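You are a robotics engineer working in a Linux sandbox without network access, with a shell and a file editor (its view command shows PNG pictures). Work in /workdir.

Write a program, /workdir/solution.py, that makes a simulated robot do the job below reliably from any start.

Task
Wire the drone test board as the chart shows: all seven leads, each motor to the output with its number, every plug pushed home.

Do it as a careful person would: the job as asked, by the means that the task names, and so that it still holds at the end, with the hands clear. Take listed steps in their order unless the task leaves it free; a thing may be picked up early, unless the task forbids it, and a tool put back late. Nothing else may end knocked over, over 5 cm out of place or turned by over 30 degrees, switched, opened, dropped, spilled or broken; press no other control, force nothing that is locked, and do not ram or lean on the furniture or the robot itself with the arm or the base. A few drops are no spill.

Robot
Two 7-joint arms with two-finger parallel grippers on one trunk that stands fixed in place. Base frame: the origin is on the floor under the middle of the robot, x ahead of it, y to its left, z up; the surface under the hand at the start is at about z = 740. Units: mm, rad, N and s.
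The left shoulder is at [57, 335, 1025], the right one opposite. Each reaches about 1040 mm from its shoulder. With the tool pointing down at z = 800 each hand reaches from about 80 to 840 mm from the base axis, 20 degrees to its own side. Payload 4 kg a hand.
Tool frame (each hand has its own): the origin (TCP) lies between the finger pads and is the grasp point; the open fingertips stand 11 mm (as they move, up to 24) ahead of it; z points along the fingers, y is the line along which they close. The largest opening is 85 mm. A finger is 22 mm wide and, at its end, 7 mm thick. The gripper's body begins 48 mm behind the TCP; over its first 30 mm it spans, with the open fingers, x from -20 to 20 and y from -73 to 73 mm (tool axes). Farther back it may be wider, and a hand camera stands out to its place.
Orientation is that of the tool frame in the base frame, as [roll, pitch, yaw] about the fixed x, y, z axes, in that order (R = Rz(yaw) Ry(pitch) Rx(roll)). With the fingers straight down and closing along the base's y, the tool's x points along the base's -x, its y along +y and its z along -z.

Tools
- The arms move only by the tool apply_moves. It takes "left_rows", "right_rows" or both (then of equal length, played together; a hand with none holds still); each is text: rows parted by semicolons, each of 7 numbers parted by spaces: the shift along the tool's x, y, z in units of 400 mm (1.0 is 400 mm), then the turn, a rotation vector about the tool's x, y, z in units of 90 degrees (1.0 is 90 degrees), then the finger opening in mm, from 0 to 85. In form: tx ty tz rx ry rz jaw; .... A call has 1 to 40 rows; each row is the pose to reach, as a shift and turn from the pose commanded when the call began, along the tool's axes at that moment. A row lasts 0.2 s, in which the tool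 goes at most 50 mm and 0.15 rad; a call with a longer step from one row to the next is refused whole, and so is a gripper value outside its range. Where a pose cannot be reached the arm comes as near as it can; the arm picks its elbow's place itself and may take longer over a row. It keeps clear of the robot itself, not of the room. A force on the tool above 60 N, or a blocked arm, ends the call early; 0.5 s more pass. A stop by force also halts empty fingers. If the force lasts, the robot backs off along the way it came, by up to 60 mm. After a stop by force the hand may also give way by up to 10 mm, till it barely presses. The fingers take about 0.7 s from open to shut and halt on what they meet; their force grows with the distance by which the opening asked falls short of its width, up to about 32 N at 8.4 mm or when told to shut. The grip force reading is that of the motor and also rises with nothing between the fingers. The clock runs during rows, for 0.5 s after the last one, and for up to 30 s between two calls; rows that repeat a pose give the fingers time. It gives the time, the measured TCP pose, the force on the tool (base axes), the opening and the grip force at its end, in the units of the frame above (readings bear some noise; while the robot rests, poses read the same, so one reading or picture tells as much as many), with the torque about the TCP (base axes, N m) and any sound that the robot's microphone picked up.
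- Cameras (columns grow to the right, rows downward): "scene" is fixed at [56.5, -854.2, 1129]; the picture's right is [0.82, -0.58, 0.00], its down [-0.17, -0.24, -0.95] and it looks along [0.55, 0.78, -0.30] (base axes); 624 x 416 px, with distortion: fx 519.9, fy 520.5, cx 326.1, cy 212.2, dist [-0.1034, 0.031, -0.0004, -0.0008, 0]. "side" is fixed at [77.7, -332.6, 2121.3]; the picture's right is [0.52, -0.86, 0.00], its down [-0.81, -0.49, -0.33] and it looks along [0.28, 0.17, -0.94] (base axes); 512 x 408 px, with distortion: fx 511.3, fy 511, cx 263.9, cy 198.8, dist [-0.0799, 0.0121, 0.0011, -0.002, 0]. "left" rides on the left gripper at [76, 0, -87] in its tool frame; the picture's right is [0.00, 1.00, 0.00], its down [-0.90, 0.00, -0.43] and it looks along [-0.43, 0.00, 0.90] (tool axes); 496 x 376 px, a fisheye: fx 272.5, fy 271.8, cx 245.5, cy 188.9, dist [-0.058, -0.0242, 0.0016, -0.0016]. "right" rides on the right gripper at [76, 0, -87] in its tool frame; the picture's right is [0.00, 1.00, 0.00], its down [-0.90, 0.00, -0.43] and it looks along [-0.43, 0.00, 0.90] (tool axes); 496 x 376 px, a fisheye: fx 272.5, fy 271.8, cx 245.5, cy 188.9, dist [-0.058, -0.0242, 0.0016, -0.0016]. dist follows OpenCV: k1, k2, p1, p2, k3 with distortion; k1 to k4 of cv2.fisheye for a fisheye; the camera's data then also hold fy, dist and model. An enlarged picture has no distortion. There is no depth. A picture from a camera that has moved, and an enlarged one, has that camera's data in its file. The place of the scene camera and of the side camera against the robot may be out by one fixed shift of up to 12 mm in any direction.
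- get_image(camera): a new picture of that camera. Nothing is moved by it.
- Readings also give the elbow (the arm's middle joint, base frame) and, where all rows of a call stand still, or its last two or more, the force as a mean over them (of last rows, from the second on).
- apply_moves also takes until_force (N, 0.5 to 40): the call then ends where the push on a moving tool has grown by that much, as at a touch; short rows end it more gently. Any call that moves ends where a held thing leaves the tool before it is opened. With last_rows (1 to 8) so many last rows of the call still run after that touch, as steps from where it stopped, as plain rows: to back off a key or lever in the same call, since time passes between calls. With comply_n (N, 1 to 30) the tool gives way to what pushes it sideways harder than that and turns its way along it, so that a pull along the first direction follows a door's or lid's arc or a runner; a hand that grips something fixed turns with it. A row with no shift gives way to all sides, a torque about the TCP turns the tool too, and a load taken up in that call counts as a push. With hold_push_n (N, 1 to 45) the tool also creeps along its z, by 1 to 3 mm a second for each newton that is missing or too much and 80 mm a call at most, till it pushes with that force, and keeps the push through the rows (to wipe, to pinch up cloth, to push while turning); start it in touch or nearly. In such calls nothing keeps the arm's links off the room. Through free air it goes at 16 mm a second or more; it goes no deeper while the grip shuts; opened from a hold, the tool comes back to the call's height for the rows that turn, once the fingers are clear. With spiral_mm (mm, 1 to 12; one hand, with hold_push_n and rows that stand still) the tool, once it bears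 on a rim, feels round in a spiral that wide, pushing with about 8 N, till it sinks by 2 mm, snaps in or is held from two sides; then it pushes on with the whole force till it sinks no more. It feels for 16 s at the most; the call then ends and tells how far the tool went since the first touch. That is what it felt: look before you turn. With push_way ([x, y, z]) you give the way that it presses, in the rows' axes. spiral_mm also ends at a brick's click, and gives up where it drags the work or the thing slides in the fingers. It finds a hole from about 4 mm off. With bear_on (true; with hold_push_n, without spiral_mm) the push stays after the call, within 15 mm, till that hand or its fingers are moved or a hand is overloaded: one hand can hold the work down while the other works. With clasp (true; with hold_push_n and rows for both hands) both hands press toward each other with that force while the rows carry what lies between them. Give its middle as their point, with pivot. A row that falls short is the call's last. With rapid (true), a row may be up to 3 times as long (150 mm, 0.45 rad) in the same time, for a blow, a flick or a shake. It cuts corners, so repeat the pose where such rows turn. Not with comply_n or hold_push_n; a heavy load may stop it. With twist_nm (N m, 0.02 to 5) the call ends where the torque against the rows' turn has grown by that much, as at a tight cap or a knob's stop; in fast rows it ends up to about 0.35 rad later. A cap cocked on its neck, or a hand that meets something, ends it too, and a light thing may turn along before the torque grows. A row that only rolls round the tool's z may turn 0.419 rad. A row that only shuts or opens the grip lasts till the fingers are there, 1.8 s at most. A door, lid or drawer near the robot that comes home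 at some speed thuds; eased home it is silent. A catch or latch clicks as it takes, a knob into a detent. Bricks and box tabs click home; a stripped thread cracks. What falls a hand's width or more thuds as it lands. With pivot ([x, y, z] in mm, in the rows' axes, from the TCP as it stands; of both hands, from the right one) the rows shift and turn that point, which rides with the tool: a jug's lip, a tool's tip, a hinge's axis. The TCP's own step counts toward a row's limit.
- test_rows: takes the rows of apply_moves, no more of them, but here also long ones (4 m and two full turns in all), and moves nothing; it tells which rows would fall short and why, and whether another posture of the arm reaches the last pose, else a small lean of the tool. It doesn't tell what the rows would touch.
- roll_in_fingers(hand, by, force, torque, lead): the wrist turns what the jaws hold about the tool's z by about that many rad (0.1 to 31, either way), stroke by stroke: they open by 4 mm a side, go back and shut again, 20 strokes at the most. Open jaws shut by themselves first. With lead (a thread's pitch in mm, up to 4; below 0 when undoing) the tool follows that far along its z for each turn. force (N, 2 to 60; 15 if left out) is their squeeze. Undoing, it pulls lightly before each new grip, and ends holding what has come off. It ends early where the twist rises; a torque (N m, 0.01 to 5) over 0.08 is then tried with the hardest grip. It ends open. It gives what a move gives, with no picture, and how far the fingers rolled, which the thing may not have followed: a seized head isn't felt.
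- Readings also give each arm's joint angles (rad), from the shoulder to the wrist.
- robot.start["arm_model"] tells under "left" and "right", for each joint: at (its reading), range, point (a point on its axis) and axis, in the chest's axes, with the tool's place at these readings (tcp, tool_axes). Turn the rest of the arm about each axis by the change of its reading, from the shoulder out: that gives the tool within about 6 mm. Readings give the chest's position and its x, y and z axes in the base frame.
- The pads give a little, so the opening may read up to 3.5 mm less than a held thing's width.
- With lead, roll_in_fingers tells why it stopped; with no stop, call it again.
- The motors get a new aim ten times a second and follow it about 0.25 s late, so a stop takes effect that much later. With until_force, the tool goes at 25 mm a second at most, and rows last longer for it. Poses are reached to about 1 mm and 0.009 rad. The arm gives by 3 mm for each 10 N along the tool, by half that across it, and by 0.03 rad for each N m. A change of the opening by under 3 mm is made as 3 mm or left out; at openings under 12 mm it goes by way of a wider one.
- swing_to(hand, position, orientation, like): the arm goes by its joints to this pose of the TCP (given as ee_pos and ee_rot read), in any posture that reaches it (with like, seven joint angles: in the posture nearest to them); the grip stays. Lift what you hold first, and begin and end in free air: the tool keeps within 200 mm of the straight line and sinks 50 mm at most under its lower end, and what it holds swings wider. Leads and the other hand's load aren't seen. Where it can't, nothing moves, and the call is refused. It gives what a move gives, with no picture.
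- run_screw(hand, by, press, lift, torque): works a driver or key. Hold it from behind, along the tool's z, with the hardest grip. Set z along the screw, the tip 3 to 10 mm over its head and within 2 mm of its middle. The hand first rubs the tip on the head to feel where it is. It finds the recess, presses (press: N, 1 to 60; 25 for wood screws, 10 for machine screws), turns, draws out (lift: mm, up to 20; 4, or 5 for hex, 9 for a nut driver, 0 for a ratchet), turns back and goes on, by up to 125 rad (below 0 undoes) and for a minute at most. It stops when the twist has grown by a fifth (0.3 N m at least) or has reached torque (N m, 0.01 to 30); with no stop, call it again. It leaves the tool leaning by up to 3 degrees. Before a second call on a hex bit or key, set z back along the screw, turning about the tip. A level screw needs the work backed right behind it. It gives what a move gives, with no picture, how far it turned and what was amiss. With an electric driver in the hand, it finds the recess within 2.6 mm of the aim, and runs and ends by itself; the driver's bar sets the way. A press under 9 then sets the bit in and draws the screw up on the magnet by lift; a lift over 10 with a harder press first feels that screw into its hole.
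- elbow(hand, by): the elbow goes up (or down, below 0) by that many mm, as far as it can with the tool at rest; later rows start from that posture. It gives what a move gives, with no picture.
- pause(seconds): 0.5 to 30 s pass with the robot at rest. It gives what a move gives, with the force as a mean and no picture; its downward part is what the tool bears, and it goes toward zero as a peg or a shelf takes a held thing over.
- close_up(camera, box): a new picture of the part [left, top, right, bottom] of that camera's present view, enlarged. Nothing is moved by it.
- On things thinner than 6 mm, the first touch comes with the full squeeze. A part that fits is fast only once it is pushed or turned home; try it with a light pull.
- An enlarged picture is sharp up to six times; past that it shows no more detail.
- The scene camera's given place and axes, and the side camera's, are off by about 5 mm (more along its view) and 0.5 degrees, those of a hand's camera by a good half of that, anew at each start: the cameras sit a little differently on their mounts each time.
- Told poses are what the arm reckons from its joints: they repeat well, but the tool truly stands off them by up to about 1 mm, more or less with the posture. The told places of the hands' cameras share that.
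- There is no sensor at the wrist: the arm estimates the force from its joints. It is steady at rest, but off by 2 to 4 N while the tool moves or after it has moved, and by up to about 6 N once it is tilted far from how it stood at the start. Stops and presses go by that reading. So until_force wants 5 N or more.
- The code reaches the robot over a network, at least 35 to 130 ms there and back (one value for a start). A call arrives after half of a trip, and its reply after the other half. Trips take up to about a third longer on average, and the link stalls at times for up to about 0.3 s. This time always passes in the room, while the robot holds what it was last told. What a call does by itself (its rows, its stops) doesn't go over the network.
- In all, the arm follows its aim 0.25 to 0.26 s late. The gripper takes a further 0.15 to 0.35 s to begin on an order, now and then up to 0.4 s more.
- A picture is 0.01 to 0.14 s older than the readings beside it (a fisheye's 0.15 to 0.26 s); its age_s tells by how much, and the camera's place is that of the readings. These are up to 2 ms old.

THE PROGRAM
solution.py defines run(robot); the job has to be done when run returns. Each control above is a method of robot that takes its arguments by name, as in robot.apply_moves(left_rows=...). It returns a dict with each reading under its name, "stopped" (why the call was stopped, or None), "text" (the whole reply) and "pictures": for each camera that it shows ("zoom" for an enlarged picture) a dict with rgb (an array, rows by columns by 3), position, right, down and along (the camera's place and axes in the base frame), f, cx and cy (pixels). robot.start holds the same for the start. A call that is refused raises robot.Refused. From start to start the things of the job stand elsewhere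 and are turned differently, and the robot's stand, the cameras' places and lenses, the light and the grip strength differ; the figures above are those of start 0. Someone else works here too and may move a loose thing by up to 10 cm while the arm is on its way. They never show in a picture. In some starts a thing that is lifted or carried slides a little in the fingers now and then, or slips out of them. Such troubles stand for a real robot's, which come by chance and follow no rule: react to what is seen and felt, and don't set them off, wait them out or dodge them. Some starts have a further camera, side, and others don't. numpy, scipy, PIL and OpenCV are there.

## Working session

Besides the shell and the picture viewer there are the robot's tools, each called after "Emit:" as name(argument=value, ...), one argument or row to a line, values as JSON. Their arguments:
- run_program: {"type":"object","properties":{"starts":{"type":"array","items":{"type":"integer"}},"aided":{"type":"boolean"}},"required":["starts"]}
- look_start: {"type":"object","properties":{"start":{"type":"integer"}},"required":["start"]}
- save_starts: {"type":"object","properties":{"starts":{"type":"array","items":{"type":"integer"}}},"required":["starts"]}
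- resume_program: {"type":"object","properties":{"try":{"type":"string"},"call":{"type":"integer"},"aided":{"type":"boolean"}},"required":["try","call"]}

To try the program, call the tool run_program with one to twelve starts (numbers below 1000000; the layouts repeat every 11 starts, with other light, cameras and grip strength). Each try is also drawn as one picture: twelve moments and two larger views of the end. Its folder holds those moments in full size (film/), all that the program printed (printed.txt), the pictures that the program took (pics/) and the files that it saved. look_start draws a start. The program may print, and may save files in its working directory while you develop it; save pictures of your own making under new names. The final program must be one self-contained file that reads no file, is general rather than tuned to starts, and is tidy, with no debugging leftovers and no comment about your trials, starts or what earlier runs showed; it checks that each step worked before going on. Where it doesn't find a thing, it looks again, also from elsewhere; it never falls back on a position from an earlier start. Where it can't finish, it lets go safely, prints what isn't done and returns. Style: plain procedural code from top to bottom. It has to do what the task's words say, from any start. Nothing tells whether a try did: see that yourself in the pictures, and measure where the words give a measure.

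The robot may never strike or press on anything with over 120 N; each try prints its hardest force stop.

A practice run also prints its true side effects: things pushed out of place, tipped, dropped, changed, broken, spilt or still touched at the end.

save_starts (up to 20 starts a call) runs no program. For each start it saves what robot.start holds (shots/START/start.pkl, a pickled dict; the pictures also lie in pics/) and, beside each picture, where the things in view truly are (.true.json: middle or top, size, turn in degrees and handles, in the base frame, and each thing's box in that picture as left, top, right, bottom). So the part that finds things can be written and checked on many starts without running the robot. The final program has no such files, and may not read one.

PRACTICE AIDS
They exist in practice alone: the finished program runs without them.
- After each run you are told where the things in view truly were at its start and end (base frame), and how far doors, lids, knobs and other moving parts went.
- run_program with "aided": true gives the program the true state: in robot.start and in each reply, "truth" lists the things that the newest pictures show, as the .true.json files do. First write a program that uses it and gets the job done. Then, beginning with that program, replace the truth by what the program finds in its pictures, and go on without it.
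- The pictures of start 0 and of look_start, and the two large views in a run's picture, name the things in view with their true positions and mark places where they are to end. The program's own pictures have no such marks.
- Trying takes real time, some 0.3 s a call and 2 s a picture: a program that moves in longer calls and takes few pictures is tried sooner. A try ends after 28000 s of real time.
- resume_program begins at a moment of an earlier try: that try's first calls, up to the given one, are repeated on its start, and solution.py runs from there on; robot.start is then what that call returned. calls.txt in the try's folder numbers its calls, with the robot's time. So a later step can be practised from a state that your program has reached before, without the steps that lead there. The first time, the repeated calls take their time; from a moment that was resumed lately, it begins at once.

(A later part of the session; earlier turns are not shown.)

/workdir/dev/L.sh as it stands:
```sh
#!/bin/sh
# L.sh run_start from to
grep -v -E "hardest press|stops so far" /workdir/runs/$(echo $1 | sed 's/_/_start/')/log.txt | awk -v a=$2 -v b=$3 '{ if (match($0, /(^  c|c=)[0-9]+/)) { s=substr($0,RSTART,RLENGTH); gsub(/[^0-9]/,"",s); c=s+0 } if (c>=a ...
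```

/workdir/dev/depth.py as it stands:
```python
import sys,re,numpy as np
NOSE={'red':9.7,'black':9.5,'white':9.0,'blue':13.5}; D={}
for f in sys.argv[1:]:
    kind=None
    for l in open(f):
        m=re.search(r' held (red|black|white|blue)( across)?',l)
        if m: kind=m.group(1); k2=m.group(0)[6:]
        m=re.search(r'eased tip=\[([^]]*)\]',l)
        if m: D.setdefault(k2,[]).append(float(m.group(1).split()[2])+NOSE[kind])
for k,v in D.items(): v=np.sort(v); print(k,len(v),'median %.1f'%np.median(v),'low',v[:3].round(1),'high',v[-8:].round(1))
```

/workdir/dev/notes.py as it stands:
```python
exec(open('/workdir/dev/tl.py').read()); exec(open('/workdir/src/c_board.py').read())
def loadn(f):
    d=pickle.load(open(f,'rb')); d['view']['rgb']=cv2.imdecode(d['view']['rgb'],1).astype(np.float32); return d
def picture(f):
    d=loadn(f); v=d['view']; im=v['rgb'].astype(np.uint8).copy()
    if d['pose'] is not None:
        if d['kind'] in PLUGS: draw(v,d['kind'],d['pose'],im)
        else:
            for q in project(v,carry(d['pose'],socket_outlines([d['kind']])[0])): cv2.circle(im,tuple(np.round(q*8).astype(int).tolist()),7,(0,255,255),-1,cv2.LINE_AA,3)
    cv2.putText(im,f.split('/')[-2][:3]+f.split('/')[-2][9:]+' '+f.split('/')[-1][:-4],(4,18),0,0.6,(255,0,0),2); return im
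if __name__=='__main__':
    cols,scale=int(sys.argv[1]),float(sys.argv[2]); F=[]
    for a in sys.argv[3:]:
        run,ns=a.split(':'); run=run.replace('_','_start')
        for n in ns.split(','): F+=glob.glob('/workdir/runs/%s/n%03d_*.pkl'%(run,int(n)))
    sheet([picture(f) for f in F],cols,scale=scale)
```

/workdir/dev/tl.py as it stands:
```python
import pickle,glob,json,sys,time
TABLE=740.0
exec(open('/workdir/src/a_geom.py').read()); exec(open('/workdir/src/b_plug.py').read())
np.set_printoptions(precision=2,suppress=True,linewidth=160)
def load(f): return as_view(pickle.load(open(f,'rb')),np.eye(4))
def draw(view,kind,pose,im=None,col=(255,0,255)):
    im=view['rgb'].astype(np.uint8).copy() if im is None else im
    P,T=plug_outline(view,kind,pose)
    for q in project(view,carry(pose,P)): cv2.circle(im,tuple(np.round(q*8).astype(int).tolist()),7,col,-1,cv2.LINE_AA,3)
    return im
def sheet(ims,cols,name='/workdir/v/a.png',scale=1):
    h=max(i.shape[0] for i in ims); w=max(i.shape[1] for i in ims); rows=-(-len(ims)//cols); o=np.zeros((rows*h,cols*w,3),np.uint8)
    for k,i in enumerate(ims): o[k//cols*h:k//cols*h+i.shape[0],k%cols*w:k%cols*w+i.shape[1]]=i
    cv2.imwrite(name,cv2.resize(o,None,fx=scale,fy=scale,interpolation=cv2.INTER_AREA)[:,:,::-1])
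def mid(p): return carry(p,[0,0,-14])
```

```bash
cd /workdir; python3 dev/notes.py 3 0.8 036_110:27,34,35,38,39,18; grep -v "^  " runs/036_start110/log.txt | cut -c1-200 | sed -n 90,150p
```

```text
t=392.8 c=185 eased tip=[-2.24 -0.51 -7.36] force=[0.  8.9 8.4] grip=33.7
t=396.0 c=186 TROUBLE the right hand ended 10 mm and 1 degrees short of its goal grip={'left': 'good', 'right': 'good'} stuck=1
n041 t=407.1 c=190 held red at [509.1  87.7 993.4] axis [-0.01  0.   -1.  ] yaw -0 share=0.92 moved=[ 0.2  0.   0.  -0.   0.1  0. ] grip=[ 1.  -0.1  1.7  0.1  0.3 -0. ]
n042 t=407.1 c=191 held red at [510.2 -86.9 992.4] axis [ 0.    0.01 -1.  ] yaw -0 share=0.74 moved=[-0.1  0.3  0.4 -0.6 -0.1  0.1] grip=[-0.4  0.1  2.1 -0.7 -0.   0.2]
n043 t=413.3 c=195 held red at [660.    6.2 811.5] axis [ 0.  0. -1.] yaw 0 share=0.76 moved=[-0.1  0.  -0.  -0.2 -0.   0. ] grip=[-0.4  0.2  2.1 -0.9 -0.1  0.2]
n044 t=413.3 c=195 socket OUT 3 share=0.95 off=[ 0.28  0.19 -0.28]
t=415.3 c=196 above tip=[0.53 0.34 2.25]
t=416.3 c=197 push tip=[0.51 0.2  2.22] force=[-2.7 -2.1 14.5] tilt=[-0.26  0.03 -0.06]
t=428.3 c=198 spiral tip=[-1.78  0.08 -2.  ] force=[ 0.9 -0.7  0.1]
t=429.3 c=199 push tip=[-1.79  0.03 -1.96] force=[-3.  -3.   7.4] tilt=[ 0.97 -0.53  0.46]
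t=430.4 c=200 push tip=[-1.66 -0.01 -2.44] force=[-4.  -2.5 12.2] tilt=[ 0.52 -0.13  0.19]
t=431.4 c=201 push tip=[-1.67  0.05 -2.79] force=[-2.7 -3.3 17.3] tilt=[0.03 0.03 0.18]
t=432.4 c=202 push tip=[-1.43  0.12 -3.38] force=[-5.4 -3.5 22.5] tilt=[-0.26  0.43 -0.12]
t=433.4 c=203 push tip=[-1.62 -0.16 -7.85] force=[-2.4 -1.7 21.1] tilt=[ 0.17  0.49 -0.02]
t=434.4 c=204 eased tip=[-1.61 -0.16 -7.76] force=[ 0.4 -0.6  1.6] grip=33.8
t=440.0 c=207 seated OUT 3 
n045 t=443.9 c=210 held red at [659.4  77.6 812.4] axis [-0.  0. -1.] yaw -0 share=0.83 moved=[ 0.1 -0.   0.1  0.   0.  -0. ] grip=[ 1.1 -0.2  1.8  0.1  0.3 -0.1]
n046 t=443.9 c=210 socket MOTOR 3 share=0.98 off=[0.24 0.77 0.03]
t=445.9 c=211 above tip=[0.16 0.04 1.17]
t=447.0 c=212 push tip=[-0.15 -0.67 -2.69] force=[-1.8  0.9  8.7] tilt=[ 0.03 -0.03  0.15]
t=448.0 c=213 push tip=[-0.04 -0.63 -4.33] force=[-2.4  0.9 10.9] tilt=[ 0.23  0.37 -0.24]
t=449.0 c=214 push tip=[-0.29 -0.55 -4.89] force=[-3.   1.9 16.3] tilt=[ 0.04 -0.03 -0.25]
t=450.0 c=215 push tip=[-0.34 -0.57 -5.75] force=[-4.1  1.4 21.6] tilt=[-0.21  0.31 -0.23]
t=451.0 c=216 push tip=[ -0.08  -0.53 -10.6 ] force=[-3.   2.  21.9] tilt=[-0.11  0.65  0.23]
t=452.0 c=217 eased tip=[ -0.06  -0.49 -10.52] force=[0.1 0.3 0.6] grip=34.0
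t=457.3 c=220 seated MOTOR 3 
n047 t=460.3 c=222 inspect red at [658.5   6.2 790.6] axis [-0.05  0.01 -1.  ] yaw 0 name=OUT 3 share=0.79
n048 t=460.3 c=223 inspect red at [658.7  77.8 790.3] axis [-0.04 -0.01 -1.  ] yaw -0 name=MOTOR 3 share=0.77
n049 t=464.8 c=225 inspect red at [659.2   5.2 790.4] axis [-0.    0.01 -1.  ] yaw -0 name=OUT 3 share=0.81
n050 t=464.8 c=226 inspect red at [659.1  77.2 790.1] axis [ 0.  0. -1.] yaw 0 name=MOTOR 3 share=0.9
n051 t=469.1 c=228 inspect red at [659.    6.3 790.4] axis [-0.02  0.   -1.  ] yaw 0 name=OUT 3 share=0.93
n052 t=469.1 c=229 inspect red at [659.   78.1 790.3] axis [-0.01 -0.01 -1.  ] yaw 0 name=MOTOR 3 share=0.87
n053 t=476.0 c=233 inspect red at [ 658.4 -106.7  790.3] axis [-0.04  0.   -1.  ] yaw -0 name=OUT 1 share=0.8
n054 t=476.0 c=234 inspect red at [ 658.5 -178.1  790.3] axis [-0.04  0.01 -1.  ] yaw 0 name=MOTOR 1 share=0.71
n055 t=480.5 c=236 inspect red at [ 659.3 -106.9  790.4] axis [-0.01 -0.02 -1.  ] yaw 0 name=OUT 1 share=0.85
n056 t=480.5 c=237 inspect red at [ 659.4 -178.8  790.4] axis [-0.01 -0.01 -1.  ] yaw 1 name=MOTOR 1 share=0.78
n057 t=484.8 c=239 inspect red at [ 659.8 -106.1  790.5] axis [-0.02  0.   -1.  ] yaw 0 name=OUT 1 share=0.93
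n058 t=484.8 c=240 inspect red at [ 660.  -177.6  790.4] axis [-0.02  0.01 -1.  ] yaw 1 name=MOTOR 1 share=0.89
n059 t=502.2 c=249 held red at [ 659.6 -106.   841. ] axis [-0. -0. -1.] yaw -0 share=0.93 moved=[0.  0.2 0.3 0.  0.  0. ] grip=[ 0.2 -0.2  0.6  0.2 -0.3  0.1]
t=505.8 c=250 TROUBLE stopped in row 14 (left hand): the arm was blocked; the commanded pose is now the measured one grip={'left': 'good', 'right': None} stuck=0
t=510.7 c=253 TROUBLE stopped in row 7 (left hand): the arm was blocked; the commanded pose is now the measured one grip={'left': 'good', 'right': None} stuck=0
t=515.5 c=256 TROUBLE stopped in row 7 (left hand): the arm was blocked; the commanded pose is now the measured one grip={'left': 'good', 'right': None} stuck=1
n060 t=539.4 c=265 hanging red at [544.3 -64.2 950.1] axis [-0.33  0.26 -0.91] yaw -183 swing=0.0 score=0.26
n061 t=545.1 c=268 wide None merit=0.02 place=[544.57 -50.29 930.48]
n062 t=545.1 c=269 second red at [545.4 -52.2 936.5] axis [ 0.3   0.17 -0.94] yaw -192 share=0.73
t=545.1 c=269 pose away=101.58 ahead=14.62 aside=-13.53
t=545.1 c=269 TROUBLE the hanging plug faces the wrong way grip={'left': 'good', 'right': None} stuck=5
n063 t=598.9 c=285 survey None found=[(0.3, 584.0, 529.0)]
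n064 t=598.9 c=286 survey None found=[(0.23, 700.0, -271.0)]
n065 t=604.3 c=289 lying red at [585.  523.3 746.1] axis [-1.   -0.07  0.03] yaw 4 merits=[0.47 0.52 0.5  0.38 0.44 0.44] edge=False band=-0.34
n066 t=611.0 c=293 lying red at [ 701.7 -269.1  745.6] axis [ 1.    0.04 -0.01] yaw -178 merits=[1.11 1.11 1.12 0.45 0.42 0.42] edge=False band=1.02
t=611.0 c=293 room crowded=0.0 shift=(8, 0)
n067 t=616.0 c=296 survey None found=[(0.17, 719.0, 66.0)]
n068 t=616.0 c=297 survey None found=[(0.55, 414.0, -280.0), (0.18, 699.0, -270.0)]
n069 t=621.2 c=300 lying red at [ 415.6 -280.7  746.2] axis [-1.   -0.04  0.01] yaw 2 merits=[0.96 1.   0.97 0.46 0.37 0.26] edge=False band=-0.94
t=621.2 c=300 room crowded=0.0 shift=(0, 0)
n070 t=645.5 c=310 hanging red at [440.4   6.5 817.2] axis [ 0.  0. -1.] yaw -104 swing=1.01 score=0.62
n071 t=651.3 c=313 wide None merit=0.31 place=[444.54  23.61 832.23]
n072 t=651.3 c=314 second red at [444.5  21.8 828.8] axis [ 0.    0.01 -1.  ] yaw -91 share=0.82
t=651.3 c=314 pose away=-0.53 ahead=-0.73 aside=-0.0
n073 t=656.5 c=317 closer red at [444.6  22.1 829. ] axis [ 0.    0.01 -1.  ] yaw -90 share=0.85
```

View /workdir/v/a.png

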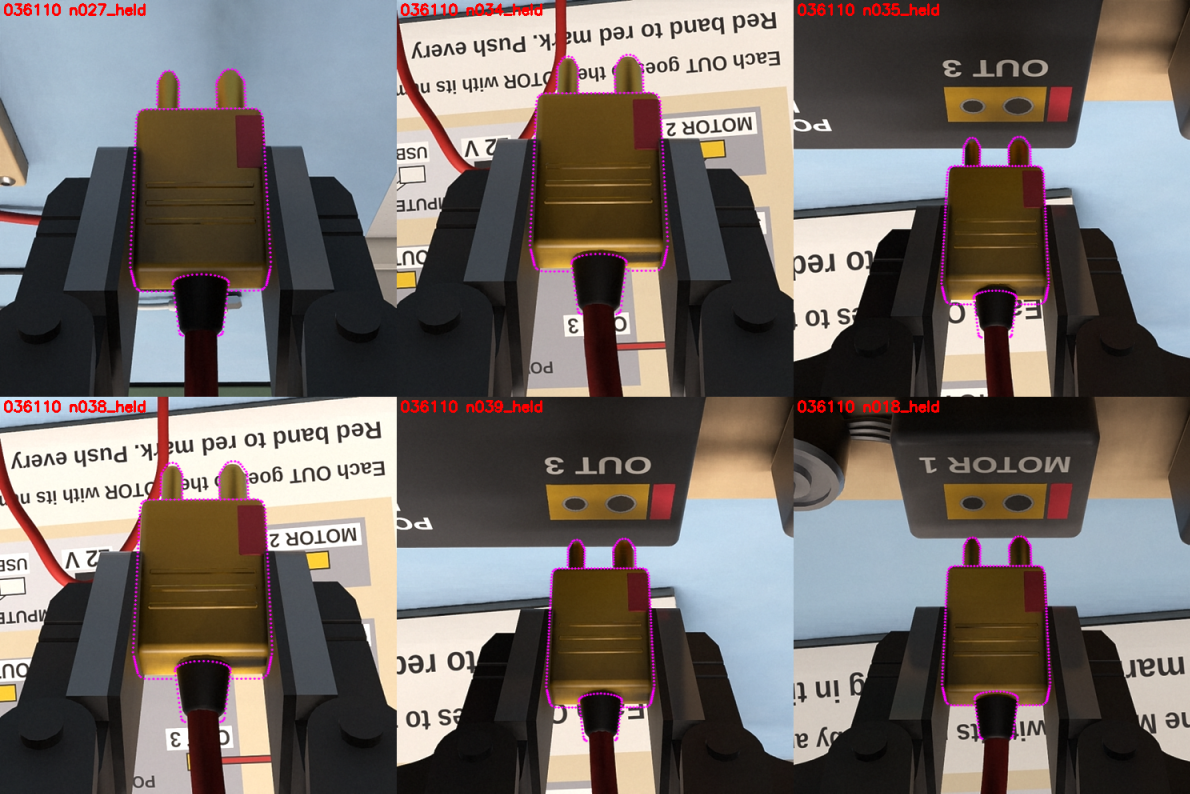

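```bash
cd /workdir; grep -n "TROUBLE" runs/036_start110/log.txt | cut -c1-150 | sed -n 6,60p | awk '{print $2,$4,$5,$6,$7,$8,$9,$10,$11,$12}' | cut -c1-70 | paste - - 
```

```text
c=256 stopped in row 7 (left hand): the arm was	c=269 the hanging plug faces the wrong way grip={'left': 'good',
c=403 stopped in row 14 (left hand): the arm was	c=406 stopped in row 7 (left hand): the arm was
c=409 stopped in row 7 (left hand): the arm was	c=422 the hanging plug faces the wrong way grip={'left': 'good',
c=463 the fingers missed the hanging plug grip={'left': 'flat', 'right	c=483 the fingers missed the hanging plug grip={'left': 'flat', 'right
c=501 the fingers missed the hanging plug grip={'left': 'flat', 'right	c=574 the hanging plug faces the wrong way grip={'left': None,
c=613 the fingers missed the hanging plug grip={'left': 'flat', 'right	c=632 the fingers missed the hanging plug grip={'left': 'flat', 'right
c=653 the right hand ended 20 mm and 17 degrees	c=832 stopped in row 15 (left hand): the arm was
c=835 stopped in row 7 (left hand): the arm was	c=838 stopped in row 7 (left hand): the arm was
c=850 the hanging plug is not to be made out	c=984 stopped in row 15 (left hand): the arm was
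c=987 stopped in row 7 (left hand): the arm was	c=990 stopped in row 7 (left hand): the arm was
c=1083 stopped in row 15 (left hand): the arm was	c=1086 stopped in row 7 (left hand): the arm was
c=1089 stopped in row 7 (left hand): the arm was	c=1103 the hanging plug is not to be made out
c=1142 the right hand ended 13 mm and 2 degrees	c=1189 the right hand ended 46 mm and 12 degrees
c=1211 the right wrist has turned over grip={'left': 'flat', 'right':	c=1249 the fingers missed the lying plug grip={'left': None, 'right':
c=1285 the fingers missed the lying plug grip={'left': None, 'right':	c=1323 the fingers missed the lying plug grip={'left': None, 'right':
c=1361 the fingers missed the lying plug grip={'left': None, 'right':	c=1463 the hanging plug faces the wrong way grip={'left': None,
c=1517 the hanging plug faces the wrong way grip={'left': None,	c=1549 the hanging plug faces the wrong way grip={'left': None,
c=1881 the hanging plug faces the wrong way grip={'left': None,	c=1915 the hanging plug faces the wrong way grip={'left': None,
c=1966 the hanging plug faces the wrong way grip={'left': None,	c=1998 the hanging plug faces the wrong way grip={'left': None,
c=2034 the hanging plug faces the wrong way grip={'left': 'flat',	c=2078 the right hand ended 32 mm and 14 degrees
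c=2100 the right hand ended 32 mm and 11 degrees	c=2122 the right wrist has turned over grip={'left': 'flat', 'right':
c=2147 the fingers missed the lying plug grip={'left': None, 'right':	c=2191 the hanging plug faces the wrong way grip={'left': 'flat',
c=2235 the right hand ended 32 mm and 13 degrees	c=2243 the right wrist has turned over grip={'left': 'flat', 'right':
c=2265 the right wrist has turned over grip={'left': 'flat', 'right':	c=2323 the right hand ended 37 mm and 14 degrees
c=2390 stopped in row 8 (left hand): the held thing	c=2403 the hanging plug is not to be made out
c=2494 the right hand ended 35 mm and 14 degrees	c=2502 the right wrist has turned over grip={'left': 'flat', 'right':
c=2524 the right wrist has turned over grip={'left': 'flat', 'right':	c=2560 the hanging plug faces the wrong way grip={'left': None,
c=2592 the hanging plug faces the wrong way grip={'left': None,	
```

```bash
cd /workdir; for s in 116 119 120 111 117 114; do echo == $s; grep "TROUBLE" runs/036_start$s/log.txt | cut -c1-110; done; python3 dev/depth.py runs/036_start11[1-9]/log.txt | tail -30
```

```text
== 116
t=288.0 c=154 TROUBLE stopped in row 6 (left hand): the held thing left the tool; the commanded pose is now th
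t=940.8 c=539 TROUBLE the plug did not snap into USB grip={'left': 'poor', 'right': 'good'} stuck=0
t=945.6 c=541 TROUBLE stopped in row 13 (right hand): the held thing left the tool; the commanded pose is now 
t=985.9 c=561 TROUBLE the hanging plug is not to be made out grip={'left': 'poor', 'right': None} stuck=2
t=1229.4 c=668 TROUBLE stopped in row 6 (right hand): the held thing left the tool; the commanded pose is now 
t=1265.0 c=686 TROUBLE the hanging plug is not to be made out grip={'left': 'good', 'right': None} stuck=0
t=1306.4 c=699 TROUBLE the hanging plug is not to be made out grip={'left': 'good', 'right': None} stuck=1
t=1338.3 c=711 TROUBLE the hanging plug is not to be made out grip={'left': 'good', 'right': None} stuck=2
t=1533.1 c=799 TROUBLE stopped in row 6 (right hand): the held thing left the tool; the commanded pose is now 
== 119
t=410.6 c=209 TROUBLE stopped in row 20 (right hand): the arm was blocked; the commanded pose is now the measu
t=977.9 c=526 TROUBLE something keeps the plug 3 mm off CAMERA grip={'left': None, 'right': 'good'} stuck=0
t=1012.0 c=539 TROUBLE something keeps the plug 3 mm off CAMERA grip={'left': None, 'right': 'good'} stuck=1
t=1304.7 c=684 TROUBLE stopped in row 9 (right hand): the held thing left the tool; the commanded pose is now 
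== 120
t=65.8 c=30 TROUBLE stopped in row 6 (right hand): the held thing left the tool; the commanded pose is now the
t=155.8 c=81 TROUBLE stopped in row 15 (left hand): the held thing left the tool; the commanded pose is now th
t=285.4 c=142 TROUBLE the right hand ended 9 mm and 2 degrees short of its goal grip={'left': None, 'right': '
t=374.1 c=181 TROUBLE the plug did not snap into MOTOR 1 grip={'left': None, 'right': 'poor'} stuck=1
== 111
t=610.0 c=361 TROUBLE stopped in row 5 (right hand): the held thing left the tool; the commanded pose is now t
t=734.5 c=430 TROUBLE the left hand ended 8 mm and 1 degrees short of its goal grip={'left': None, 'right': No
== 117
t=191.6 c=90 TROUBLE the left hand ended 8 mm and 1 degrees short of its goal grip={'left': None, 'right': 'go
== 114
t=315.3 c=165 TROUBLE the plug has slid in the fingers grip={'left': 'poor', 'right': None} stuck=0
red 73 median -0.2 low [-1.9 -1.4 -1.4] high [0.9 1.  1.1 1.2 1.3 1.3 1.4 1.9]
black 18 median -1.0 low [-2.3 -2.1 -2.1] high [-0.7 -0.6 -0.5 -0.2  0.   0.2  0.7  1.1]
white 13 median -0.7 low [-4.9 -2.6 -1.7] high [-0.8 -0.7 -0.7 -0.7 -0.6 -0.6 -0.5 -0.3]
white across 11 median 1.2 low [-2.7 -1.4 -0.5] high [-0.2  1.2  1.2  1.3  1.7  2.3  3.2  3.4]
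blue 9 median -0.1 low [-1.2 -0.6 -0.3] high [-0.6 -0.3 -0.1 -0.1  0.4  0.9  1.1  1.5]
blue across 9 median -0.1 low [-0.7 -0.4 -0.2] high [-0.4 -0.2 -0.2 -0.1 -0.1 -0.   0.2  0.4]
```

```bash
cd /workdir; dev/L.sh 036_119 196 250 210
```

```text
n042 t=391.4 c=198 hanging black at [444.4 15.5 816.7] axis [0. 0. -1.] yaw -256 swing=0.0 score=0.64
 c199 t=395.1 elbow 'right', 'by': 111.70952455282335} r [464.6 -109.1 965.5] q=[1.7 -2.2 -1.3 0.6] sw=90 w=85.0
 c200 t=397.3 r [425.4 -108. 963.9] q=[2. -2.1 -0.9 -0. ] sw=73 w=85.0
n043 t=397.3 c=201 wide None merit=0.44 place=[444.46 15.5 817.07]
n044 t=397.3 c=202 second black at [444.3 17. 816. ] axis [-0.01 0.03 -1. ] yaw -267 share=0.85
t=397.3 c=202 pose away=-3.0 ahead=2.01 aside=-0.4
 c203 t=400.1 elbow 'right', 'by': -64.35725448739797} r [425.4 -108. 964.3] q=[2. -2. -1.1 -0.2] sw=87 w=85.0
 c204 t=402.1 r [447.5 -21.2 877.5] q=[1.9 -1.8 -1.1 0.1] sw=91 w=59.8
n045 t=402.1 c=205 closer black at [444.4 15.2 817.6] axis [-0.01 0.04 -1. ] yaw -269 share=0.8
 c206 t=404.1 r [444. 7.7 833.5] q=[1.9 -1.7 -1. 0. ] sw=89 w=59.8
 c207 t=406.0 r [444.1 7.5 833.7] q=[1.9 -1.7 -1. 0. ] sw=89 w=12.9
n046 t=406.0 c=208 held black at [445.3 12.8 819.4] axis [-0. 0.04 -1. ] yaw -269 share=0.71 moved=[-0.1 -0.5 -2.7 0.3 -0. -0. ] grip=[0.1 -0.5 -2.6 0.3 0.2 -0. ]
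 c209 t=410.6 l [455.4 118.3 949.5] q=[1.9 -2.4 -0.8 0.6] sw=69 w=12.9 | r [497.2 41.3 1075.8] q=[2.4 0.3 -1.3 0.4] sw=80 w=1.8
 >> stopped in row 20 (right hand): the arm was blocked; the commanded pose is now the measured one
t=410.6 c=209 TROUBLE stopped in row 20 (right hand): the arm was blocked; the commanded pose is now the measured one grip={'left': 'flat', 'right': 'good'} stuck=0
 c210 t=412.2 pause {'seconds': 1} 
 c211 t=414.0 r [497.1 41.4 1074.1] q=[2.4 0.3 -1.3 0.4] sw=80 w=34.6
 c212 t=415.3 r [470.3 9.1 1066.7] q=[2.5 0.3 -1.4 0.5] sw=88 w=34.6
 >> right hand out of reach, approached as far as the arm can: row 3 (row 3: joint 4 at its end (1 is at the shoulder); short by 7.0 mm and 0.0 rad)
 c213 t=423.1 swing 'right', 'position': [450, -280, 950]} r [450.1 -280. 950.3] q=[1.8 -2.2 -1.5 -1.1] sw=68 w=34.6
 c214 t=424.6 r [505.3 -310.3 964.7] q=[1.6 -2.2 -1.6 -0.9] sw=71 w=34.6
 c215 t=429.0 l [444.7 69.8 1084.8] q=[1.3 -2.5 -1.7 0.4] sw=50 w=12.9 | r [465. -108.1 964.2] q=[1.7 -2. -1.5 0.5] sw=107 w=85.0
 c216 t=435.6 pause {'seconds': 6.0} 
n047 t=435.6 c=219 hanging black at [465.4 21.5 816.7] axis [0. 0. -1.] yaw -196 swing=0.0 score=0.58
 c220 t=439.0 elbow 'right', 'by': 77.6010333906134} r [465.3 -108.1 964.5] q=[1.7 -2.2 -1.3 0.6] sw=90 w=85.0
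 c221 t=441.2 r [424.8 -109.3 964.4] q=[2. -2.1 -0.9 -0. ] sw=73 w=85.0
n048 t=441.2 c=222 wide None merit=0.42 place=[466.36 12.21 823.13]
n049 t=441.2 c=223 second black at [465.7 11.6 823.9] axis [0.08 -0.09 -0.99] yaw -270 share=0.87
t=441.2 c=223 pose away=-0.14 ahead=-5.23 aside=4.6
 c224 t=444.1 elbow 'right', 'by': -65.46648235449447} r [424.7 -109. 964.4] q=[2. -2. -1.1 -0.2] sw=87 w=85.0
 c225 t=446.1 r [460.2 -18.8 888.9] q=[1.9 -1.8 -1.1 0. ] sw=84 w=59.8
n050 t=446.1 c=226 closer black at [465.6 10.1 825. ] axis [0.08 -0.09 -0.99] yaw 89 share=0.82
 c227 t=448.1 r [464.1 5.3 841.7] q=[1.9 -1.7 -1.1 -0.1] sw=82 w=59.8
 c228 t=449.7 r [464.1 5.3 841.9] q=[1.9 -1.7 -1.1 -0.1] sw=82 w=12.9
n051 t=449.7 c=229 held black at [466.3 8. 826.7] axis [0.08 -0.09 -0.99] yaw 88 share=0.74 moved=[-0.1 -0.5 -2.5 0.4 -0. 0. ] grip=[0.4 -0.5 -2.3 0.4 -0.3 0. ]
 c230 t=451.2 elbow 'right', 'by': -74.3125522466802} r [464. 5.1 841.8] q=[1.9 -1.6 -1.3 -0.1] sw=96 w=12.9
 c231 t=456.5 l [450.5 94.7 945.2] q=[1.9 -2.4 -0.7 0.6] sw=74 w=12.9 | r [472. 29.9 1180.6] q=[2.1 1.2 -1. 0.3] sw=89 w=13.3
 c232 t=457.9 l [450.2 94.6 945.2] q=[1.9 -2.4 -0.7 0.6] sw=74 w=59.8
 c233 t=459.3 l [449.4 145.1 995.3] q=[1.9 -2.5 -0.9 0.7] sw=79 w=59.8
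 c234 t=461.5 l [465.3 108.6 1044.5] q=[1.5 -2.5 -1.3 0.8] sw=75 w=84.7 | r [471.3 30.8 1180.9] q=[2.1 1.2 -1. 0.3] sw=89 w=13.3
 c235 t=468.1 pause {'seconds': 6.0} 
n052 t=468.1 c=238 hanging black at [456.3 65.4 949.9] axis [-0.18 -0.38 -0.91] yaw 19 swing=0.0 score=0.56
 c239 t=471.3 elbow 'left', 'by': -45.76754724821583} l [464.9 108.3 1043.8] q=[1.5 -2.4 -1.4 0.7] sw=85 w=84.7
 c240 t=473.5 l [425.8 109.1 1045.1] q=[1.9 -2.4 -1. 0.1] sw=69 w=84.7
n053 t=473.5 c=241 wide None merit=0.16 place=[447.75 29.8 914.61]
n054 t=473.5 c=242 second black at [448. 34. 922.1] axis [-0.21 0.19 -0.96] yaw -145 share=0.89
t=473.5 c=242 pose away=-54.81 ahead=3.32 aside=16.32
 c243 t=481.9 l [464.3 108. 1044.5] q=[1.5 -2.4 -1.4 0.7] sw=86 w=84.7 | r [465.5 40.5 1180.4] q=[1.6 2. -1.2 -1.2] sw=72 w=12.9
 c244 t=488.5 pause {'seconds': 6.0} 
n055 t=488.5 c=247 hanging black at [456.1 65.3 950. ] axis [-0.18 -0.38 -0.91] yaw 19 swing=0.0 score=0.64
 c248 t=492.7 l [425.5 108.6 1044.4] q=[1.9 -2.4 -1. 0.1] sw=69 w=84.7
n056 t=492.7 c=249 wide None merit=0.18 place=[445.51 23.43 910.39]
n057 t=492.7 c=250 second black at [446.2 31.4 920.8] axis [-0.29 0.01 -0.96] yaw -104 share=0.56
t=492.7 c=250 pose away=-14.14 ahead=3.16 aside=16.48
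```

```bash
cd /workdir; grep -A3 -E "^  c(207|209|210) " runs/036_start119/log.txt | cut -c1-260; ls runs/036_start119/film; grep -c "arm was blocked" runs/0[23]*/log.txt | grep -v ":0"
```

```text
  c207 t=406.0 apply  r [444.1   7.5 833.7] q=[ 1.9 -1.7 -1.   0. ] sw=89 F=[-0.9, -0.6, -0.6] w=12.9
n046 t=406.0 c=208 held black at [445.3  12.8 819.4] axis [-0.    0.04 -1.  ] yaw -269 share=0.71 moved=[-0.1 -0.5 -2.7  0.3 -0.  -0. ] grip=[ 0.1 -0.5 -2.6  0.3  0.2 -0. ]
  c209 t=410.6 apply  l [455.4 118.3 949.5] q=[ 1.9 -2.4 -0.8  0.6] sw=69 F=[1.7, -3.1, 3.6] w=12.9 | r [ 497.2   41.3 1075.8] q=[ 2.4  0.3 -1.3  0.4] sw=80 F=[-1.0, 1.3, -10.2] w=1.8
     >> stops so far: 1
     >> stopped in row 20 (right hand): the arm was blocked; the commanded pose is now the measured one
t=410.6 c=209 TROUBLE stopped in row 20 (right hand): the arm was blocked; the commanded pose is now the measured one grip={'left': 'flat', 'right': 'good'} stuck=0
  c210 t=412.2 pause {'seconds': 1} 
     >> stops so far: 1
  c211 t=414.0 apply  r [ 497.1   41.4 1074.1] q=[ 2.4  0.3 -1.3  0.4] sw=80 F=[-2.1, 0.2, -1.9] w=34.6
     >> stops so far: 1
00_0s.png
01_53s.png
02_92s.png
03_142s.png
04_218s.png
05_310s.png
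06_488s.png
07_682s.png
08_901s.png
09_1061s.png
10_1246s.png
11_1427s.png
runs/020_start10/log.txt:11
runs/020_start6/log.txt:8
runs/020_start8/log.txt:6
runs/033_start3/log.txt:2
runs/036_start110/log.txt:30
runs/036_start119/log.txt:2
```

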